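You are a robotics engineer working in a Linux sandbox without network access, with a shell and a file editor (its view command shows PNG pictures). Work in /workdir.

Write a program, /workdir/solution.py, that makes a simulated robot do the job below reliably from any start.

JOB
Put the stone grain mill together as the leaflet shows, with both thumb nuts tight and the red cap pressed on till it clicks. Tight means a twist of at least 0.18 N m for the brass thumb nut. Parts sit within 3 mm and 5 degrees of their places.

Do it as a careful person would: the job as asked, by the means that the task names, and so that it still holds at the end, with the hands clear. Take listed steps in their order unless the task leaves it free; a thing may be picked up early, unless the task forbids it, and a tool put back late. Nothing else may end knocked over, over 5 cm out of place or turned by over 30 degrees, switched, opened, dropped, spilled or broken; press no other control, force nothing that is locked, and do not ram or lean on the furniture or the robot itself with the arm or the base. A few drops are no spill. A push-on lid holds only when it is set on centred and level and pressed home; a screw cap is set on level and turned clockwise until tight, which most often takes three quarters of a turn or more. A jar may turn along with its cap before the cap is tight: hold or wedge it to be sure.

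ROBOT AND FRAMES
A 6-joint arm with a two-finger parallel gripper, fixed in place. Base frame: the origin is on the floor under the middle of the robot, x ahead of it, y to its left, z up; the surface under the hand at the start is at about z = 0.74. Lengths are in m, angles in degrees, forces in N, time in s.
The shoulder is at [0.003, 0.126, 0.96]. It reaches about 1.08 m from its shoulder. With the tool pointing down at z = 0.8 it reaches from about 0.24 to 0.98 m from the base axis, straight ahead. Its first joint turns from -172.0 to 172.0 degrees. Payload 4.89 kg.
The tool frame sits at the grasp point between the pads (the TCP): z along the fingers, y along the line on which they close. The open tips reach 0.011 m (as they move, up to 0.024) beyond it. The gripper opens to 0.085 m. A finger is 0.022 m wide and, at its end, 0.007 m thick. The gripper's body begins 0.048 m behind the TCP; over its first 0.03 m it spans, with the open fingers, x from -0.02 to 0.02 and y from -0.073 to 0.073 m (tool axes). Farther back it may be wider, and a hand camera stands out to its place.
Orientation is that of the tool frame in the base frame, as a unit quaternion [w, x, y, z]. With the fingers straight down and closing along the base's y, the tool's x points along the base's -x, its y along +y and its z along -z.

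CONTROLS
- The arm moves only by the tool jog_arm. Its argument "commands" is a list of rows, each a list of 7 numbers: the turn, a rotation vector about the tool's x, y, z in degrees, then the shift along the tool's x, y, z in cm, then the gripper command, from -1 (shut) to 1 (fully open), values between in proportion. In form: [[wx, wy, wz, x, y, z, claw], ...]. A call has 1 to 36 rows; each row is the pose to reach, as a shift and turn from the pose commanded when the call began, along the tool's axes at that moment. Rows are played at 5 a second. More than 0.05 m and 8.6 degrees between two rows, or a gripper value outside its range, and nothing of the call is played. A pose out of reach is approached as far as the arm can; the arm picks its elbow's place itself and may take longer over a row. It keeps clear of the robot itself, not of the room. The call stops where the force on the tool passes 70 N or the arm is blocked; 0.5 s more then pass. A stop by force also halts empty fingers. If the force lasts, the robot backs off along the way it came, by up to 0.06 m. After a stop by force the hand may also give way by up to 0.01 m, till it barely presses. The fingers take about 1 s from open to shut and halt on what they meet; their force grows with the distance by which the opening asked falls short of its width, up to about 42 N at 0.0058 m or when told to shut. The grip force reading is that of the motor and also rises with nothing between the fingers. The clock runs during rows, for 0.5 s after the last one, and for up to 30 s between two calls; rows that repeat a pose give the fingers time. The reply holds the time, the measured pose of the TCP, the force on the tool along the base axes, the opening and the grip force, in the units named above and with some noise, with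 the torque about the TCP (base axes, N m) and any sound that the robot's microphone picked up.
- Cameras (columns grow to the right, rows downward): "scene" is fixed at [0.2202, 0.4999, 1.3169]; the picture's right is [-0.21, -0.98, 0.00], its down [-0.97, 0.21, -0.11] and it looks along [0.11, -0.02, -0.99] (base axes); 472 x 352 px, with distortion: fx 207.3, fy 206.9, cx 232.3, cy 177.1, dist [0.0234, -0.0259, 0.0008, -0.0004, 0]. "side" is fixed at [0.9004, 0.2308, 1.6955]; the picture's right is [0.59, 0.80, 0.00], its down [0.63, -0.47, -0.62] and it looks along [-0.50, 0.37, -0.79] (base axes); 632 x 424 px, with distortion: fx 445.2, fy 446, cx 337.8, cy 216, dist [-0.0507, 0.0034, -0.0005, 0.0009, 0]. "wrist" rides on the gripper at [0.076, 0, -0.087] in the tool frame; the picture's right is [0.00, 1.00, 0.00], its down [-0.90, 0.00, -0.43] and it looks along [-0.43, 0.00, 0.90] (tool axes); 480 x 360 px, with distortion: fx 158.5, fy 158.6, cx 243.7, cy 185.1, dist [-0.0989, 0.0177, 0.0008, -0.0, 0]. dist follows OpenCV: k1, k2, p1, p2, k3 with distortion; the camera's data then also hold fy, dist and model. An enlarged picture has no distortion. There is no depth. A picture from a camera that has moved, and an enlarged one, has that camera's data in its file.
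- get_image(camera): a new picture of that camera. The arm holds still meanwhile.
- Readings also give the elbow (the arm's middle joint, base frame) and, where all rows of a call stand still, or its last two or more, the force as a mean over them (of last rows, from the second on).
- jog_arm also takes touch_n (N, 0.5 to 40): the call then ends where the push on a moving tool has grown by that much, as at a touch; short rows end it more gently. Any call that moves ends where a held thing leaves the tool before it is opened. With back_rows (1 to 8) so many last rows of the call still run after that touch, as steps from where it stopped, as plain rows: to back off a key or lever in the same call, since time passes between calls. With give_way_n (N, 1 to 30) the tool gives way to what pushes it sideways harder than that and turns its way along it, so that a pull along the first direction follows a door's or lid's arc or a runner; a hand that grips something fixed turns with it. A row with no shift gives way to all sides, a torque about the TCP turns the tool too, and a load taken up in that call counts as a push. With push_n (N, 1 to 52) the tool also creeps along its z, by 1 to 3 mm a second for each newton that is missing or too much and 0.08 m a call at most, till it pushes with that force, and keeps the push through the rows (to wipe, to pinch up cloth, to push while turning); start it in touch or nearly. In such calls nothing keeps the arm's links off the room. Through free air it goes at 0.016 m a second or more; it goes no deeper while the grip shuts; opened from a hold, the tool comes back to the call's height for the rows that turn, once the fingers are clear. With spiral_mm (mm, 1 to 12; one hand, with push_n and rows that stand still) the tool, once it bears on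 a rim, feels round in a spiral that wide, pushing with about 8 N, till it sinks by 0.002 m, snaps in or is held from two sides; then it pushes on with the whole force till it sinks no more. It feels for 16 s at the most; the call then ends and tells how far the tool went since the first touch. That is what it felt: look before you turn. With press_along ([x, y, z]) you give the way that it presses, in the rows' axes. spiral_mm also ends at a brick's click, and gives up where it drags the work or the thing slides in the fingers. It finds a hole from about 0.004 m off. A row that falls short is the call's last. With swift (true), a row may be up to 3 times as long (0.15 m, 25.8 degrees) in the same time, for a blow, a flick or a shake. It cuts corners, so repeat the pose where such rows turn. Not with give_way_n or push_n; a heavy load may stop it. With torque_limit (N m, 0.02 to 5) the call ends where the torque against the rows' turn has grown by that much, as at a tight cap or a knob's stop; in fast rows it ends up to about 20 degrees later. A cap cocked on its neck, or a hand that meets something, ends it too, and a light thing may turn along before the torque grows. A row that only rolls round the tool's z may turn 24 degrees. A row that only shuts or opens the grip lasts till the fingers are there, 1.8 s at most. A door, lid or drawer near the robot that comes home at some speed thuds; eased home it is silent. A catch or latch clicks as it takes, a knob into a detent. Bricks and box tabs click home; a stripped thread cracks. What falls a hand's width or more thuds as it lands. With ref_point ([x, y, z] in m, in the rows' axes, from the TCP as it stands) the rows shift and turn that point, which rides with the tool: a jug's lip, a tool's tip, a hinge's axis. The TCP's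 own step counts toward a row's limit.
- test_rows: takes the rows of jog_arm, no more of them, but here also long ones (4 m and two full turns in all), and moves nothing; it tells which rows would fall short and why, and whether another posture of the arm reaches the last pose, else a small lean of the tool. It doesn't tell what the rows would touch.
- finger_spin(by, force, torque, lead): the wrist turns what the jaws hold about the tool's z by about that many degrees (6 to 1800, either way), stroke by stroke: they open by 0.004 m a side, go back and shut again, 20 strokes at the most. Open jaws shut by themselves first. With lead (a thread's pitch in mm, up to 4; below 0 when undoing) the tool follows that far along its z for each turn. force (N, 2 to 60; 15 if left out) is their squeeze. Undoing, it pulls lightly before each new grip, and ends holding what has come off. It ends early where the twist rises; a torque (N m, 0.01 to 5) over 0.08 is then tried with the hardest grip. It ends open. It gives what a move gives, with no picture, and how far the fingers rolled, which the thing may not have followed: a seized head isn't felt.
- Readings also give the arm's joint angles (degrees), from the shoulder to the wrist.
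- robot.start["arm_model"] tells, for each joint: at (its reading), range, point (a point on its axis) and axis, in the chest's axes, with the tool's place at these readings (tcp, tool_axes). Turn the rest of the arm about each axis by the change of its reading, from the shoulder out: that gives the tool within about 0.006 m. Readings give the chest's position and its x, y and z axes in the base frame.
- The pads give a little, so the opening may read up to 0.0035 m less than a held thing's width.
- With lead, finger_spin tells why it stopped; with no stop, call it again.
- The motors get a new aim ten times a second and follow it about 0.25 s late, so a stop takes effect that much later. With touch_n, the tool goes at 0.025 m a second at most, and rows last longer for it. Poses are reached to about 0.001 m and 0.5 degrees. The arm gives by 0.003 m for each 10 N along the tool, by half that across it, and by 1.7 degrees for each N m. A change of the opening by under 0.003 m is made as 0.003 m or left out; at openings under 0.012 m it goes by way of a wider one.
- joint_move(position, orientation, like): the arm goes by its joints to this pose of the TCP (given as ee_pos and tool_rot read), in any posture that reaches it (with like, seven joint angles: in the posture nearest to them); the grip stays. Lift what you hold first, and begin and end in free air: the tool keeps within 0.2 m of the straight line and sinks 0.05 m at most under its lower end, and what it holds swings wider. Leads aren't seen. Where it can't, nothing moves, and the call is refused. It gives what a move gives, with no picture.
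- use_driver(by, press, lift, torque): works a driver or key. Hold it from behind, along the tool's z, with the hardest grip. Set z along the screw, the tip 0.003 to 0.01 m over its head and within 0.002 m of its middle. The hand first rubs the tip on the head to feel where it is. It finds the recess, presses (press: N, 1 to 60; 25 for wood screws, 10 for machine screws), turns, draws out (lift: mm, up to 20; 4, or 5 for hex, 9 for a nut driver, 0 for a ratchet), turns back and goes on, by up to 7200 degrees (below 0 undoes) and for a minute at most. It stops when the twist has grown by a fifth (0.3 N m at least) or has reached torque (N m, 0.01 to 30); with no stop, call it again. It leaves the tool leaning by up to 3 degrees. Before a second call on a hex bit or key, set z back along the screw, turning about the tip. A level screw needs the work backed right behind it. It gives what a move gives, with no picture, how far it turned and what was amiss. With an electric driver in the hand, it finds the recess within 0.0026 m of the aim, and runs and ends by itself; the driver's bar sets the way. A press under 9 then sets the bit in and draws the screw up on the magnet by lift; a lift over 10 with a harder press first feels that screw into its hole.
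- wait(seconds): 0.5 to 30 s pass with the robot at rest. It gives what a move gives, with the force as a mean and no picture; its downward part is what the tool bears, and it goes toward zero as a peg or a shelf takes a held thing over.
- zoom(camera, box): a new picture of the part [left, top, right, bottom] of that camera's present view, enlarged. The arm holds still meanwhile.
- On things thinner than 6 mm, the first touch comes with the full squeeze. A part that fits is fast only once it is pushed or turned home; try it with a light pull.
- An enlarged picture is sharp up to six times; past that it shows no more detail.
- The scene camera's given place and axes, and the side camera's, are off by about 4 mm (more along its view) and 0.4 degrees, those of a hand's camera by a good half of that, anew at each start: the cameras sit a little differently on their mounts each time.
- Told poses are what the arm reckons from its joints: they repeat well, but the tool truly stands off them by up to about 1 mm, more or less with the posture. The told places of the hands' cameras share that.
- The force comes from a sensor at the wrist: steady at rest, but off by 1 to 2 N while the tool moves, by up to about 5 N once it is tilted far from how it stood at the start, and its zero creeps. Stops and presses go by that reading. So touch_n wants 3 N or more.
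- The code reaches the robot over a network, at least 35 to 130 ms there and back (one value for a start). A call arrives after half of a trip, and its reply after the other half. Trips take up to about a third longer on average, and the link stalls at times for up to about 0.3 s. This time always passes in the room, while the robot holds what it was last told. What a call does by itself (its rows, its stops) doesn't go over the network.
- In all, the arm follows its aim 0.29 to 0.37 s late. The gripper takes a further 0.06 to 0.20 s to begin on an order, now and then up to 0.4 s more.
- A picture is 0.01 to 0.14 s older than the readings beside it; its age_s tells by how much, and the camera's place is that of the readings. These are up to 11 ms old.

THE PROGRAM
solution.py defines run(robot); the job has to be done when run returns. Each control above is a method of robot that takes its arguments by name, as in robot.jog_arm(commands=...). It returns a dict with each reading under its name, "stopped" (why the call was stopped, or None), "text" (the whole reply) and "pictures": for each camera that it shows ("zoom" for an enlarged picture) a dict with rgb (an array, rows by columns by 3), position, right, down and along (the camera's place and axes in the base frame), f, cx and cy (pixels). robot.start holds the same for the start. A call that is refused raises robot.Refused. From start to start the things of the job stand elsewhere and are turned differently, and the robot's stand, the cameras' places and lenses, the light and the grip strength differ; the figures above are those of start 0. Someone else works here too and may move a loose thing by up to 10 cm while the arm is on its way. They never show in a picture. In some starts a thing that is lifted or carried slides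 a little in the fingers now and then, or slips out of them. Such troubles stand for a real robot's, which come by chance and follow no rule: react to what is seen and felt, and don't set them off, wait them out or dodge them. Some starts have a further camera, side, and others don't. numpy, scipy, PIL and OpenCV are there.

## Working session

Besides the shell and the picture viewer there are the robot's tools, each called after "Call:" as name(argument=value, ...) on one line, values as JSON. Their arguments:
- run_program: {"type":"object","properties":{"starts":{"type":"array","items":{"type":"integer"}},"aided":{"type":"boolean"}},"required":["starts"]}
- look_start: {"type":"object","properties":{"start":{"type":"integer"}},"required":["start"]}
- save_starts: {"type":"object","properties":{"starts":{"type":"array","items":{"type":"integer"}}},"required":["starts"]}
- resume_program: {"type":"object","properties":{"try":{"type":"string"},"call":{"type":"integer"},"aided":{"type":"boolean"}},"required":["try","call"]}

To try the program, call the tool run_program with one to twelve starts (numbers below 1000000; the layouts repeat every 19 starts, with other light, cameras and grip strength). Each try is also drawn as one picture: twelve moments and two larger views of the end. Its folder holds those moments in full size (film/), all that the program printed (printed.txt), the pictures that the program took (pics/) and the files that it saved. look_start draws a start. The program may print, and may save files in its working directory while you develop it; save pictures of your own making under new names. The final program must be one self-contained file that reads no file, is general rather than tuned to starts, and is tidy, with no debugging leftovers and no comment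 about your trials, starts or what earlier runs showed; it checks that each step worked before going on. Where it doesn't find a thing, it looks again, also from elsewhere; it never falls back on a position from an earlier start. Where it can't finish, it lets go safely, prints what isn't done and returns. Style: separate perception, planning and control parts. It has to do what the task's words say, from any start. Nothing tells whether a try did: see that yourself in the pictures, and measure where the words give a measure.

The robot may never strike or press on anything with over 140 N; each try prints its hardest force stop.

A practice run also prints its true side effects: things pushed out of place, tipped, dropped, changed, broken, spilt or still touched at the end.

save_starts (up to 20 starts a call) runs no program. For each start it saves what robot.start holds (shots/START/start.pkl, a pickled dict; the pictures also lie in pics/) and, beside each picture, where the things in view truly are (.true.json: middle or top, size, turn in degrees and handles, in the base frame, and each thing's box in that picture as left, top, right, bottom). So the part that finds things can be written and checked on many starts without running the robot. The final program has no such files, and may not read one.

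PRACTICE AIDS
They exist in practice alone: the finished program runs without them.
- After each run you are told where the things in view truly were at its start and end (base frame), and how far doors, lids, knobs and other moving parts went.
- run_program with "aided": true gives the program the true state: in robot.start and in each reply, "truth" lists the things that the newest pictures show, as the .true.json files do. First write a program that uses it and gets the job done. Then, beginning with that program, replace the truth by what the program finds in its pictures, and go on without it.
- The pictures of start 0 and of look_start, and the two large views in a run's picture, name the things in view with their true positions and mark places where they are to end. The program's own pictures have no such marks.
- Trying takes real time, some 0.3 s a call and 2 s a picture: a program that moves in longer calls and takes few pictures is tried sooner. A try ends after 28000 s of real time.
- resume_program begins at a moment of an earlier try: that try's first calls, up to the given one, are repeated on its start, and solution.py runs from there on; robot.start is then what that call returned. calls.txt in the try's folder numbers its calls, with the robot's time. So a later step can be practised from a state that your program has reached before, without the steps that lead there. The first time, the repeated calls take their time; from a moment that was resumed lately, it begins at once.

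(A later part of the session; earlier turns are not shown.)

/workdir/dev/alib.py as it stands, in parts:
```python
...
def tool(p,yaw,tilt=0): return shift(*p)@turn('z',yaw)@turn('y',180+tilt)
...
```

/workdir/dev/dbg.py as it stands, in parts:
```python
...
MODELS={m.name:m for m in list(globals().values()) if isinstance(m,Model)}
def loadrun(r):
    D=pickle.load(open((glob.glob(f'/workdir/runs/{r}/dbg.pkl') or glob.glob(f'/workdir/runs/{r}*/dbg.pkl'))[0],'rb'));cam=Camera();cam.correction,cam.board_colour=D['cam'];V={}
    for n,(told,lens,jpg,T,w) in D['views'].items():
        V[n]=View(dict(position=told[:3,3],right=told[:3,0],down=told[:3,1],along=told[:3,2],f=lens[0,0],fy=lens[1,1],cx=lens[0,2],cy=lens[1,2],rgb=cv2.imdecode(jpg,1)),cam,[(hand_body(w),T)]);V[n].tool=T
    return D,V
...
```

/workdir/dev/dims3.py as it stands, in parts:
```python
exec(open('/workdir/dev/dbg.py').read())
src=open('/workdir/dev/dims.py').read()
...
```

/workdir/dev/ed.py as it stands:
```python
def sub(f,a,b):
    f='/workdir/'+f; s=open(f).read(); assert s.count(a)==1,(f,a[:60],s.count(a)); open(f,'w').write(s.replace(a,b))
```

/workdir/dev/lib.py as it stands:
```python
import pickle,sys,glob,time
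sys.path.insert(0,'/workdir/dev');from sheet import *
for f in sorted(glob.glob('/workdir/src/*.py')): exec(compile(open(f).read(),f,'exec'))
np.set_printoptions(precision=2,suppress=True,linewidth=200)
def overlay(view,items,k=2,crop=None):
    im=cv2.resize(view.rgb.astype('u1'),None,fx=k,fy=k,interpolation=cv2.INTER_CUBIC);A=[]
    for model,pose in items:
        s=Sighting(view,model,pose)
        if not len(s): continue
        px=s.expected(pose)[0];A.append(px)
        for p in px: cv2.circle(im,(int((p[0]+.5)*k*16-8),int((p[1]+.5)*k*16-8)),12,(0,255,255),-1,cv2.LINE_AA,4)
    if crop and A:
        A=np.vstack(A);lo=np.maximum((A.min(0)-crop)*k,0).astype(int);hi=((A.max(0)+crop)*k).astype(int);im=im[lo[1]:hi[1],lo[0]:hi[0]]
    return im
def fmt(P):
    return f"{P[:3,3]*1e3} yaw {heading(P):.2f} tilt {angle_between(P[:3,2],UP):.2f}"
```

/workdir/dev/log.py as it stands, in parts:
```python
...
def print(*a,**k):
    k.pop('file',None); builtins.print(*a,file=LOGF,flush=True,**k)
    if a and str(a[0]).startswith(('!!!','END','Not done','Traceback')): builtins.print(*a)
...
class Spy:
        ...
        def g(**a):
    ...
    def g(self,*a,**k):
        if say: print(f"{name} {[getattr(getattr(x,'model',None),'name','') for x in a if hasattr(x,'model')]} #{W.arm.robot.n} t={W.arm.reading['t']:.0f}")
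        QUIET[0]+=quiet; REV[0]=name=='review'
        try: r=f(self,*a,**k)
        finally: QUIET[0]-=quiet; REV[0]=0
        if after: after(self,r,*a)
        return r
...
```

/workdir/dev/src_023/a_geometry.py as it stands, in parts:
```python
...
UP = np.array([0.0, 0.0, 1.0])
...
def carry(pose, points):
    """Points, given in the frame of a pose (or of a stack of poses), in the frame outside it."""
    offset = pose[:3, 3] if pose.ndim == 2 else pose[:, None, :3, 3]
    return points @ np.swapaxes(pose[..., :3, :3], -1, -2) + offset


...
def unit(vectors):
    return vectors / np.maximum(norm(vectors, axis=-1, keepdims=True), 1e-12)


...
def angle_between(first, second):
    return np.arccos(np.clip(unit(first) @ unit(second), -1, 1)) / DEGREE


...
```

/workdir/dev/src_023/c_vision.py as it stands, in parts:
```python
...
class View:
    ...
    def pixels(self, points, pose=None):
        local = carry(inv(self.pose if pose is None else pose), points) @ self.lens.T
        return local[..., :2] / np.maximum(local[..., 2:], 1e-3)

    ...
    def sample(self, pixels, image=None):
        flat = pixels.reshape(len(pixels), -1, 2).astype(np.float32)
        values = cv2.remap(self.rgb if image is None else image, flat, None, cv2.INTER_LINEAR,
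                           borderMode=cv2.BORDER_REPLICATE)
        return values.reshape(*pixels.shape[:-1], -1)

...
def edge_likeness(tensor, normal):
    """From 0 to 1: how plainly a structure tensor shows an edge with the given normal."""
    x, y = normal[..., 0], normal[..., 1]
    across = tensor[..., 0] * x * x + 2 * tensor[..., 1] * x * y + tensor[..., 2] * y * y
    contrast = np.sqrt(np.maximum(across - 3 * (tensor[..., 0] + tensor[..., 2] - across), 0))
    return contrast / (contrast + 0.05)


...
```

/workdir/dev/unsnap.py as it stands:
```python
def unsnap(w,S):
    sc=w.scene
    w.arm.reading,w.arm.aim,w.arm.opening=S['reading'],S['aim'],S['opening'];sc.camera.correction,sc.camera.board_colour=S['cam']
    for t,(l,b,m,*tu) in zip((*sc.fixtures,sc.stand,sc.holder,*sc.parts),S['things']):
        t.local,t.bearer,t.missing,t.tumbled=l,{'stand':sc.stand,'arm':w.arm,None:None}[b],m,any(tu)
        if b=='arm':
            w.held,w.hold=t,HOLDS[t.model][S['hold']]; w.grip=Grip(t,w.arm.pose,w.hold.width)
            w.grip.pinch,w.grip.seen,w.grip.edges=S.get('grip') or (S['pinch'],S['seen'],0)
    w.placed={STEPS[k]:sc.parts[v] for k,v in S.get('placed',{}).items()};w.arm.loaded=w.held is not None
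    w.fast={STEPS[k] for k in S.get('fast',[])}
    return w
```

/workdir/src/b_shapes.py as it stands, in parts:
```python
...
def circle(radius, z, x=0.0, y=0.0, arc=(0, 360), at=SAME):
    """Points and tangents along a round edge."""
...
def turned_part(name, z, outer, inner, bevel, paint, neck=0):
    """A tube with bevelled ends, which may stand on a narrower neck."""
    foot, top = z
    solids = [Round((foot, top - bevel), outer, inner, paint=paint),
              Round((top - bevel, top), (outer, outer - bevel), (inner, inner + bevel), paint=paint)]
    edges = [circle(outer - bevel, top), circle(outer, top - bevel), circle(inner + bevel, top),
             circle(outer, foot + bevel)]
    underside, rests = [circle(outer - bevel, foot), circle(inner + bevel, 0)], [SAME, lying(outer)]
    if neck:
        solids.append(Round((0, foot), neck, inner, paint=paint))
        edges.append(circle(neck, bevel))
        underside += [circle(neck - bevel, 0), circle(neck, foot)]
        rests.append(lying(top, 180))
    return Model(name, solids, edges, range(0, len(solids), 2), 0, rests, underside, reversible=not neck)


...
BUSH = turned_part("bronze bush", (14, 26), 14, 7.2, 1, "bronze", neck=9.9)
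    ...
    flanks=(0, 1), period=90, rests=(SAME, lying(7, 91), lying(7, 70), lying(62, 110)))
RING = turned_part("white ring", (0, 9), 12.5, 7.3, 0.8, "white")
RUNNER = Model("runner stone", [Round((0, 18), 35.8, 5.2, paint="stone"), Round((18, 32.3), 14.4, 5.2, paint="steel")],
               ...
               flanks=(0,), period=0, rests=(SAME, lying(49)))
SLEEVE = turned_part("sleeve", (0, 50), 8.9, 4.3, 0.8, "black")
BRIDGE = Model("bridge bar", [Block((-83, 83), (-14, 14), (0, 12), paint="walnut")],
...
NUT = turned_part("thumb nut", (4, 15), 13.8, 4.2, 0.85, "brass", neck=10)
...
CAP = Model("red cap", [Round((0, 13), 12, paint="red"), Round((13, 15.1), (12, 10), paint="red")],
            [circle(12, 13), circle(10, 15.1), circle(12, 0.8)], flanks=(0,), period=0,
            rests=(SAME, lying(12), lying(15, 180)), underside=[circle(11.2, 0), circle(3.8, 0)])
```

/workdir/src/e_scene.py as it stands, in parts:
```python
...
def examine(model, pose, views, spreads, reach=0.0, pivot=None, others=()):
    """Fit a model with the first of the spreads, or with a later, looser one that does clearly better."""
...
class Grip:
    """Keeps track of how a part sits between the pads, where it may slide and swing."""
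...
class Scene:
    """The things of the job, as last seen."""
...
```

View /workdir/m1.png

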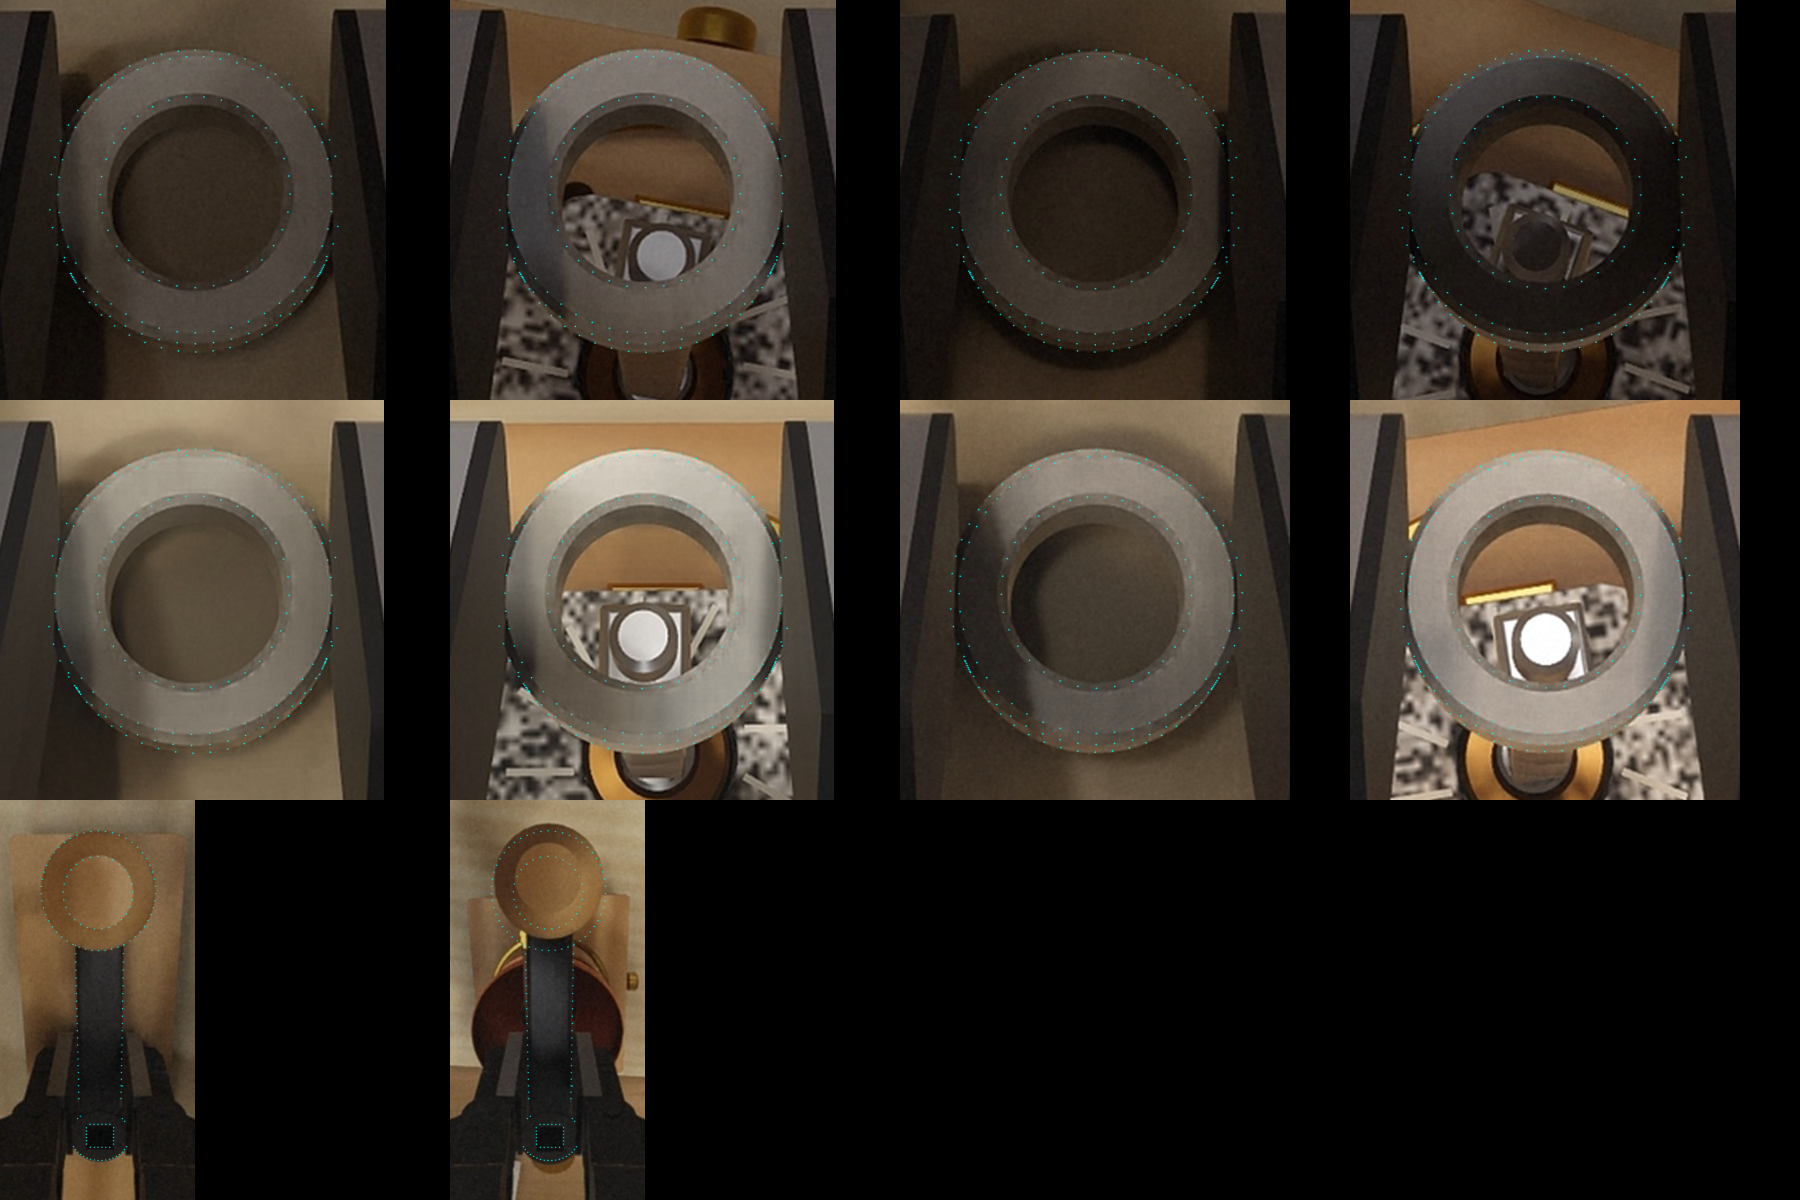

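```bash
cd /workdir; cat > /tmp/a.py <<'E'
exec(open('/workdir/dev/dbg.py').read())
import re,collections
P=collections.defaultdict(list)
names=dict(ring=(RING,9),bush=(BUSH,26),nut=(NUT,15),sleeve=(SLEEVE,50),cap=(CAP,15))
for r in [f.split('/')[-1] for f in sorted(glob.glob('runs/026_*'))]:
    D,V=loadrun(r)
    for n,name,pose,p0,vs in D['ov']:
        if name=='white ring' and len(vs)==2 and abs(pose[2,3]-.752)<.003 and pose[2,2]>.99:
            for k in vs: P['board'].append((V[k],pose))
        if name=='white ring' and len(vs)==1 and p0[2,2]>.999:
            P['hand'].append((V[vs[0]],p0))
for key,L in P.items():
  for z in (9,8.2):
    rs=np.arange(6,13.6,.15);S=[]
    for v,pose in L:
        s=[]
        for r in rs:
            pts,tan=circle(r,z);px=v.pixels(carry(pose,pts));al=unit(v.pixels(carry(pose,pts+1e-4*tan))-px)
            s.append(edge_likeness(v.sample(px[:,None],v.slopes)[:,0],np.c_[-al[:,1],al[:,0]]).mean())
        S.append(s)
    S=np.mean(S,0);print(key,len(L),z,' '.join('%.2f:%d'%(r,s*100) for r,s in zip(rs,S) if s>.22))
E
python3 /tmp/a.py
```

```text
board 22 9 6.45:23 6.60:25 6.75:28 6.90:36 7.05:49 7.20:65 7.35:76 7.50:79 7.65:74 7.80:63 7.95:54 8.10:57 8.25:61 8.40:60 8.55:52 8.70:36 11.40:34 11.55:48 11.70:53 11.85:52 12.00:50 12.15:52 12.30:60 12.45:65 12.60:62 12.75:52 12.90:39 13.05:29 13.20:25
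board 22 8.2 6.45:22 6.60:23 6.75:22 6.90:29 7.05:48 7.20:70 7.35:80 7.50:83 7.65:80 7.80:71 7.95:56 8.10:49 8.25:56 8.40:58 8.55:52 8.70:38 11.40:29 11.55:43 11.70:49 11.85:48 12.00:46 12.15:52 12.30:64 12.45:70 12.60:70 12.75:62 12.90:45 13.05:28 13.20:22
hand 21 9 6.00:23 6.15:22 7.05:30 7.20:43 7.35:53 7.50:58 7.65:48 7.80:33 7.95:26 8.10:33 8.25:44 8.40:45 8.55:34 11.40:29 11.55:43 11.70:46 11.85:40 12.00:34 12.15:36 12.30:42 12.45:43 12.60:37 12.75:28 12.90:22
hand 21 8.2 6.00:23 6.15:24 6.30:22 7.05:24 7.20:37 7.35:51 7.50:60 7.65:54 7.80:40 7.95:25 8.10:28 8.25:38 8.40:41 8.55:36 8.70:27 11.40:24 11.55:38 11.70:41 11.85:37 12.00:32 12.15:34 12.30:41 12.45:47 12.60:44 12.75:35 12.90:27 13.05:22
```

```bash
cd /workdir; cat > /tmp/a.py <<'E'
exec(open('/workdir/dev/dbg.py').read())
import re,collections
P=collections.defaultdict(list)
for r in [f.split('/')[-1] for f in sorted(glob.glob('runs/026_*'))]:
    D,V=loadrun(r)
    for n,name,pose,p0,vs in D['ov']:
        if len(vs)==2 and abs(pose[2,3]-.752)<.003 and pose[2,2]>.99:
            for k in vs: P[name,'board'].append((V[k],pose))
        if len(vs)==1 and p0[2,2]>.999:
            P[name,'hand'].append((V[vs[0]],p0))
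for M,R in ((BUSH,15),(NUT,15),(SLEEVE,10),(CAP,13)):
 for key in ('board','hand'):
    L=P[M.name,key][:16];z=M.height*1e3-.5
    rs=np.arange(3,R,.1);S=[]
    for v,pose in L:
        s=[]
        for r in rs:
            pts,tan=circle(r,z);px=v.pixels(carry(pose,pts));al=unit(v.pixels(carry(pose,pts+1e-4*tan))-px)
            s.append(edge_likeness(v.sample(px[:,None],v.slopes)[:,0],np.c_[-al[:,1],al[:,0]]).mean())
        S.append(s)
    S=np.mean(S,0);print(M.name,key,len(L),z,' '.join('%.1f:%d'%(rs[i],S[i]*100) for i in range(1,len(S)-1) if S[i]>.25 and S[i]>=max(S[i-1],S[i+1])))
E
python3 /tmp/a.py; for p in "bronze bush" "thumb nut" sleeve "red cap" "runner stone" "bed stone" casing hopper "bridge bar" spindle crank; do echo "== $p"; cat runs/026*/log.txt | grep -B1 "in hand" | grep "see $p" | sed -E 's/.*#[0-9]+ //; s/ +/ /g' | awk 'NR<=6' | tr '\n' '|'; echo; done
```

```text
bronze bush board 16 25.500000000000004 7.2:65 8.3:57 13.1:50 14.0:60
bronze bush hand 16 25.500000000000004 7.1:43 8.3:48 13.1:51
thumb nut board 16 14.5 4.2:55 5.2:44 13.1:42 13.8:48
thumb nut hand 16 14.5 4.2:31 5.0:50 13.0:43
sleeve board 16 49.5 4.4:60 5.3:28 9.0:69
sleeve hand 16 49.5 8.5:37
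red cap board 10 14.600000000000001 10.0:36 11.4:35 12.3:25
red cap hand 10 14.600000000000001 10.1:45 11.1:25
== bronze bush
e0.61 p0.24 s0.84 d[ 0.29 0.2 -0.42 0.37 -0.25 0.07]|e0.59 p0.26 s0.84 d[ 0.48 -0.1 -0.76 -0.28 0.01 -0.1 ]|e0.69 p0.35 s0.84 d[ 0.2 0.24 -0.34 0.06 0.15 -0.05]|e0.72 p0.44 s0.84 d[ 0.38 0.28 -0.35 0.13 -1.2 0.01]|e0.70 p0.46 s0.84 d[ 0.04 -0. -0.12 0.02 0.05 -0.01]|e0.72 p0.47 s0.84 d[ 0.32 -0.03 -0.35 -0.08 -0.23 -0.01]|
== thumb nut
e0.63 p0.55 s0.75 d[ 1.36 -0.04 -2.03 0.02 -1.99 0.01]|e0.65 p0.51 s0.74 d[ 1.48 -0.13 -1.85 -0.53 -1.16 0.06]|e0.60 p0.40 s0.75 d[ 1.71 0.04 -1.59 0.77 -3.57 0.07]|e0.63 p0.32 s0.75 d[ 1.71 -0.08 -1.68 0.74 -3.39 0.04]|e0.66 p0.37 s0.74 d[ 1.31 0.04 -1.87 -0.08 -1.88 0.04]|e0.64 p0.53 s0.75 d[ 1.35 -0.03 -1.75 -0.09 -1.09 -0. ]|
== sleeve
e0.50 p0.27 s1.01 d[ 2.08 0.29 -1.97 0.55 -1.48 0.02]|e0.55 p0.46 s1.23 d[ 2.41 -0.23 -3.79 -0.94 0.32 -0.07]|e0.58 p0.44 s1.18 d[ 0.15 0.47 -0.16 0.72 0.22 0.17]|e0.57 p0.46 s1.20 d[ 1.18 -0.13 -1.76 -0.64 0.46 -0.02]|e0.57 p0.50 s1.21 d[0.02 0.26 0.13 0.19 0.52 0.02]|e0.53 p0.46 s1.23 d[ 1.87 -0.05 -3.47 -0.2 0.69 0.06]|
== red cap
e0.61 p0.23 s0.94 d[ 1.86 0.02 -2.44 -0.46 -1.17 0.06]|e0.64 p0.32 s0.94 d[ 0.51 -0.12 -0.61 -0.72 -0.48 -0.05]|e0.67 p0.34 s0.94 d[ 0.49 0.08 -0.87 0.1 -0.08 0.02]|e0.67 p0.33 s0.94 d[ 0.72 -0.05 -1.05 -0.08 0.1 0.07]|e0.63 p0.34 s0.94 d[ 0.06 -0.13 -0.19 -0.19 0.12 -0.07]|e0.64 p0.33 s0.94 d[ 0.44 -0. -0.97 -0.2 0.7 -0.06]|
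== runner stone
e0.73 p0.38 s0.47 d[-0.09 -0.48 -0.19 0.02 -0.02 0. ]|e0.73 p0.54 s0.47 d[ 0.09 -0.01 -0.46 0.11 -0.22 -0.11]|e0.71 p0.41 s0.47 d[ 0.03 -0.19 -0.37 -0.1 -0.41 0.01]|e0.77 p0.49 s0.47 d[ 0.01 -0.06 1.07 -0.18 0.09 0.19]|e0.69 p0.43 s0.82 d[-0.21 -0.42 0.63 -0.05 0.09 -0.04]|e0.68 p0.48 s0.82 d[-0.16 -0.18 0.55 -0.04 -0.21 0.08]|
== bed stone
e0.70 p0.43 s0.75 d[-0.03 0.03 -0.36 0.42 0.43 0.29]|e0.67 p0.49 s0.75 d[-0. 0.01 -0.09 0.49 -0.02 0.22]|e0.67 p0.40 s0.76 d[ 0.08 -0.29 0.15 0.24 0.07 0.47]|e0.66 p0.41 s0.76 d[ 0.29 -0.37 0.45 0.26 -0.11 -0.13]|e0.71 p0.45 s0.75 d[ 0.27 -0.25 0.23 0.37 0.34 0.31]|e0.68 p0.49 s0.75 d[ 0.19 -0.34 0.3 0.31 0.3 0.9 ]|
== casing
e0.66 p0.14 s0.27 d[0.68 0.87 0.3 0.39 0.55 0.06]|e0.74 p0.32 s0.26 d[-0.07 0.22 0.66 -0.61 -0.33 -0.09]|e0.73 p0.16 s0.26 d[ 0.85 0.86 0.49 -0.41 0.33 0.02]|e0.79 p0.33 s0.27 d[-0.11 -0.24 -0.32 -0.27 1.26 0.07]|e0.80 p0.30 s0.26 d[ 0.36 -0.73 0.52 -0.7 -2.97 -0.21]|e0.80 p0.36 s0.25 d[ 0.22 -0.09 0.78 -0.95 -1.4 -0.03]|
== hopper
e0.70 p0.71 s0.49 d[ 1.45 0.25 -0.61 1.03 0.41 0.32]|e0.65 p0.82 s0.48 d[-0.32 0.05 -0.08 -0.4 -1.14 -0.15]|e0.78 p0.78 s0.39 d[ 0.69 0.93 -1.65 -0.77 0.28 0.31]|e0.77 p0.82 s0.38 d[-0.07 1.1 -0.54 0.14 0.22 0.18]|e0.76 p0.87 s0.39 d[ 1.18 1.54 -0.24 -0.64 -0.92 -0.11]|e0.76 p0.86 s0.38 d[-0.08 0.58 0.05 -0.94 -0.54 -0.15]|
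== bridge bar
e0.74 p0.35 s0.65 d[-0.08 -0. -0.06 0.5 -0.03 -0.16]|e0.76 p0.44 s0.65 d[ 0.05 0.03 0.11 -0.13 0.06 -0. ]|e0.67 p0.29 s0.63 d[-0.06 -0.12 0.45 -0.16 0.29 0.09]|e0.73 p0.48 s0.62 d[-0.18 -0.05 0.48 0.06 0.2 -0.06]|e0.72 p0.41 s0.60 d[-0.21 -0.3 0.62 0.06 0.2 -0.14]|e0.64 p0.59 s0.60 d[ 0.72 0.04 -0.38 -0.26 -0.16 0.19]|
== spindle
e0.67 p0.82 s0.34 d[ 0.4 0.14 -0.38 0.05 -0.01 0.07]|e0.70 p0.81 s0.40 d[ 1.13 0.07 -1.94 -0.06 0.42 0.36]|e0.75 p0.89 s0.34 d[ 1.24 0.19 -1.26 -0.01 0.29 0.25]|e0.73 p0.91 s0.40 d[ 1.14 0.06 -3.94 0.02 0.58 -0.04]|e0.68 p0.84 s0.34 d[ 0.33 0.16 -0.43 0.04 0.11 0.37]|e0.68 p0.81 s0.40 d[ 0.75 0.08 -1.42 0.07 0.34 0.07]|
== crank
e0.68 p0.56 s0.48 d[ 0.03 -0.04 -0.06 0.13 0.27 0.08]|e0.63 p0.45 s0.49 d[-0.05 -0.08 -0.15 -0.32 0.09 -0.13]|e0.68 p0.41 s0.64 d[-0.02 0.53 -0.14 0.07 -0.08 0.19]|e0.78 p0.44 s0.64 d[ 0.07 0.01 0.18 0.16 -0.19 0.1 ]|e0.79 p0.47 s0.64 d[-0.01 0.02 0.29 0.08 0.14 0.05]|e0.70 p0.46 s0.47 d[ 0.36 -0.06 -0.38 -0.21 0.81 -0.08]|
```

```bash
cd /workdir; cp -r src dev/src_026; cat dev/surveys.py | head -30; ls dev; cat > dev/t_edges.py <<'E'
exec(open('/workdir/dev/dbg.py').read())
import collections
R=collections.defaultdict(list)
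for r in [f.split('/')[-1] for f in sorted(glob.glob('runs/026_*'))][:6]:
    D,V=loadrun(r)
    for n,name,pose,p0,vs in D['ov']:
        M=MODELS[name]
        if M not in (RING,BUSH,NUT,SLEEVE) or p0[2,2]<.999: continue
        if len(vs)==2:
            f=examine(M,p0,[V[k] for k in vs],Scene.RESTING,.006);R[name,'two',p0[2,3]>.77].append([f.edges,*(f.pose-pose)[:3,3]*1e3,angle_between(f.pose[:3,2],UP)])
        if len(vs)==1:
            v=V[vs[0]];g=Grip(None,v.tool,.025);f=examine(M,p0,[v],[Grip.FREE],.006,inv(p0)@v.tool@g.pinch)
            R[name,'hand',0].append([f.edges,*(f.pose-p0)[:3,3]*1e3,angle_between(f.pose[:3,2],UP)])
for k in sorted(R): A=np.array(R[k]);print(k,len(A),'mean',A.mean(0),'sd',A.std(0),'min e %.2f'%A[:,0].min())
E
python3 dev/t_edges.py
python3 - <<'E'
exec(open('/workdir/dev/ed.py').read())
f='/workdir/src/b_shapes.py'
sub(f,"""circle(inner + bevel, top),
             circle(outer, foot + bevel)]""","""circle(inner + bevel, top),
             circle(inner, top - bevel), circle(outer, foot + bevel)]""")
sub(f,'12.5, 7.3, 0.8, "white"','12.5, 7.5, 0.85, "white"')
sub(f,'8.9, 4.3, 0.8, "black"','8.9, 4.4, 0.8, "black"')
E
echo; python3 dev/t_edges.py
```

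```text
exec(open('/workdir/dev/lib.py').read())
from truths import truths
TR=truths()
NAMES={'beech mill stand':STAND,'bronze bush':BUSH,'flat-sided bed stone':BED,'steel spindle':SPINDLE,'white spacer ring':RING,'round runner stone':RUNNER,'beech casing':CASING,'copper hopper':HOPPER,'dark bridge bar':BRIDGE,'black crank':CRANK,'flour catcher':DRAWER,'black sleeve':SLEEVE,'brass thumb nut':NUT,'red spindle cap':CAP}
FILES={int(f.split('start')[1].split('/')[0])%19:f for f in sorted(glob.glob('/workdir/runs/01[012]_start*/survey.pkl'))}
def load(s):
    S=pickle.load(open(FILES[s],'rb'));cam=Camera();V={}
    for t,p,T,w in S['P']: V.setdefault(t,[]).append(View(p,cam,[(hand_body(w),T)]))
    return S,cam,V
def true_pose(t):
    M=NAMES[t['name']];R=turn('z',t['yaw'])
    if t['tilt']>45: R=R@turn('x',t['tilt'])
    elif M is CRANK: R=R@turn('y',t['tilt'])
    return M,shift(*t['centre'])@R@shift(*-M.body.middle)
alib.py
base.py
build.sh
cal2.pkl
cal4.pkl
cal_all.pkl
dbg.py
dims.py
dims3.py
ed.py
fit0.py
kin.py
leaf_all.pkl
lib.py
log.py
mosaic.py
old_b_models.py
resume.py
scene0.pkl
scene1.pkl
scene10.pkl
scene11.pkl
scene12.pkl
scene13.pkl
scene14.pkl
scene15.pkl
scene16.pkl
scene17.pkl
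scene18.pkl
scene2.pkl
scene3.pkl
scene4.pkl
scene5.pkl
scene6.pkl
scene7.pkl
scene8.pkl
scene9.pkl
scenes.py
sheet.py
src_023
src_026
surveys.py
t_board.py
t_board2.py
t_c1.py
t_c2.py
t_c3.py
t_c4.py
t_c5.py
t_cal.py
t_dims1.py
t_dims2.py
t_fallen.py
t_fetch.py
t_find.py
t_hand.py
t_hand2.py
t_kin.py
t_l.py
t_leaf.py
t_map.py
t_nan.py
t_ortho.py
t_paint.py
t_plan.py
t_plan2.py
t_plan3.py
t_plan4.py
t_scene.py
t_show.py
t_show2.py
t_stand.py
tab.py
truths.py
unsnap.py
x1.py
x2.py
x3.py
x4.py
x5.py
x6.py
x7.py
x8.py
('bronze bush', 'hand', 0) 15 mean [ 0.64  0.09 -0.17 -0.44  0.5 ] sd [0.04 0.35 0.46 0.48 0.45] min e 0.58
('bronze bush', 'two', np.False_) 6 mean [ 0.66 -0.01  0.01  0.    0.12] sd [0.03 0.02 0.01 0.01 0.08] min e 0.63
('bronze bush', 'two', np.True_) 12 mean [ 0.71 -0.    0.03 -0.    0.23] sd [0.1  0.09 0.06 0.16 0.15] min e 0.60
('sleeve', 'hand', 0) 25 mean [ 0.55  0.08  0.37 -2.02  0.82] sd [0.06 1.36 1.02 1.8  0.6 ] min e 0.44
('sleeve', 'two', np.False_) 12 mean [ 0.7   0.   -0.   -0.01  0.21] sd [0.03 0.01 0.01 0.03 0.07] min e 0.67
('sleeve', 'two', np.True_) 10 mean [ 0.65 -0.04  0.03 -0.02  0.2 ] sd [0.05 0.07 0.12 0.16 0.06] min e 0.61
('thumb nut', 'hand', 0) 20 mean [ 0.63  0.65  0.09 -1.6   2.19] sd [0.04 1.27 0.91 0.34 1.  ] min e 0.53
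('thumb nut', 'two', np.False_) 10 mean [ 0.61 -0.    0.01 -0.01  0.18] sd [0.05 0.02 0.02 0.02 0.09] min e 0.54
('thumb nut', 'two', np.True_) 40 mean [0.69 0.   0.2  0.52 0.2 ] sd [0.03 0.14 0.23 0.39 0.12] min e 0.61
('white ring', 'hand', 0) 17 mean [ 0.53 -0.18 -0.07 -7.    2.61] sd [0.05 0.67 1.21 1.48 1.68] min e 0.46
('white ring', 'two', np.False_) 9 mean [ 0.69  0.    0.   -0.    0.15] sd [0.01 0.   0.   0.01 0.07] min e 0.67
('white ring', 'two', np.True_) 7 mean [ 0.72 -0.07  0.08 -0.19  0.62] sd [0.03 0.12 0.13 0.84 0.79] min e 0.69

('bronze bush', 'hand', 0) 15 mean [ 0.64  0.09 -0.17 -0.44  0.5 ] sd [0.04 0.35 0.46 0.48 0.45] min e 0.58
('bronze bush', 'two', np.False_) 6 mean [ 0.66 -0.01  0.01  0.    0.12] sd [0.03 0.02 0.01 0.01 0.08] min e 0.63
('bronze bush', 'two', np.True_) 12 mean [ 0.71 -0.    0.03 -0.    0.23] sd [0.1  0.09 0.06 0.16 0.15] min e 0.60
('sleeve', 'hand', 0) 25 mean [ 0.55  0.08  0.37 -2.02  0.82] sd [0.06 1.36 1.02 1.8  0.6 ] min e 0.44
('sleeve', 'two', np.False_) 12 mean [ 0.7   0.   -0.   -0.01  0.21] sd [0.03 0.01 0.01 0.03 0.07] min e 0.67
('sleeve', 'two', np.True_) 10 mean [ 0.65 -0.04  0.03 -0.02  0.2 ] sd [0.05 0.07 0.12 0.16 0.06] min e 0.61
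('thumb nut', 'hand', 0) 20 mean [ 0.63  0.65  0.09 -1.6   2.19] sd [0.04 1.27 0.91 0.34 1.  ] min e 0.53
('thumb nut', 'two', np.False_) 10 mean [ 0.61 -0.    0.01 -0.01  0.18] sd [0.05 0.02 0.02 0.02 0.09] min e 0.54
('thumb nut', 'two', np.True_) 40 mean [0.69 0.   0.2  0.52 0.2 ] sd [0.03 0.14 0.23 0.39 0.12] min e 0.61
('white ring', 'hand', 0) 17 mean [ 0.53 -0.18 -0.07 -7.    2.61] sd [0.05 0.67 1.21 1.48 1.68] min e 0.46
('white ring', 'two', np.False_) 9 mean [ 0.69  0.    0.   -0.    0.15] sd [0.01 0.   0.   0.01 0.07] min e 0.67
('white ring', 'two', np.True_) 7 mean [ 0.72 -0.07  0.08 -0.19  0.62] sd [0.03 0.12 0.13 0.84 0.79] min e 0.69Traceback (most recent call last):
  File "<stdin>", line 3, in <module>
  File "<string>", line 2, in sub
FileNotFoundError: [Errno 2] No such file or directory: '/workdir//workdir/src/b_shapes.py'
```

```bash
cd /workdir; cat dev/ed.py; python3 - <<'E'
exec(open('/workdir/dev/ed.py').read())
f='src/b_shapes.py'
sub(f,"""circle(inner + bevel, top),
             circle(outer, foot + bevel)]""","""circle(inner + bevel, top),
             circle(inner, top - bevel), circle(outer, foot + bevel)]""")
sub(f,'12.5, 7.3, 0.8, "white"','12.5, 7.5, 0.85, "white"')
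sub(f,'8.9, 4.3, 0.8, "black"','8.9, 4.4, 0.8, "black"')
E
echo; python3 dev/t_edges.py
```

```text
def sub(f,a,b):
    f='/workdir/'+f; s=open(f).read(); assert s.count(a)==1,(f,a[:60],s.count(a)); open(f,'w').write(s.replace(a,b))

('bronze bush', 'hand', 0) 15 mean [ 0.66  0.04 -0.1  -0.39  0.4 ] sd [0.04 0.28 0.33 0.37 0.23] min e 0.60
('bronze bush', 'two', np.False_) 6 mean [ 0.68 -0.01 -0.   -0.02  0.12] sd [0.03 0.03 0.02 0.03 0.06] min e 0.65
('bronze bush', 'two', np.True_) 12 mean [0.71 0.02 0.01 0.03 0.19] sd [0.08 0.08 0.03 0.19 0.12] min e 0.62
('sleeve', 'hand', 0) 25 mean [ 0.54 -0.04  0.52 -1.61  1.14] sd [0.05 1.79 1.32 1.23 0.94] min e 0.42
('sleeve', 'two', np.False_) 12 mean [ 0.7   0.   -0.01 -0.06  0.21] sd [0.02 0.02 0.02 0.04 0.05] min e 0.67
('sleeve', 'two', np.True_) 10 mean [ 0.64 -0.01  0.03 -0.02  0.16] sd [0.05 0.08 0.09 0.15 0.04] min e 0.58
('thumb nut', 'hand', 0) 20 mean [ 0.63  0.72  0.04 -1.47  2.17] sd [0.04 1.2  0.83 0.32 1.13] min e 0.52
('thumb nut', 'two', np.False_) 10 mean [ 0.62 -0.   -0.   -0.    0.17] sd [0.04 0.03 0.02 0.03 0.09] min e 0.56
('thumb nut', 'two', np.True_) 40 mean [0.7  0.   0.19 0.49 0.2 ] sd [0.03 0.13 0.22 0.37 0.12] min e 0.63
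('white ring', 'hand', 0) 17 mean [ 0.61 -0.01 -0.13 -3.15  3.32] sd [0.06 0.72 1.01 2.51 2.71] min e 0.48
('white ring', 'two', np.False_) 9 mean [ 0.7  -0.01 -0.01 -0.12  0.19] sd [0.01 0.03 0.02 0.19 0.05] min e 0.68
('white ring', 'two', np.True_) 7 mean [ 0.69 -0.06  0.07 -0.24  0.48] sd [0.02 0.1  0.1  0.86 0.76] min e 0.66
```

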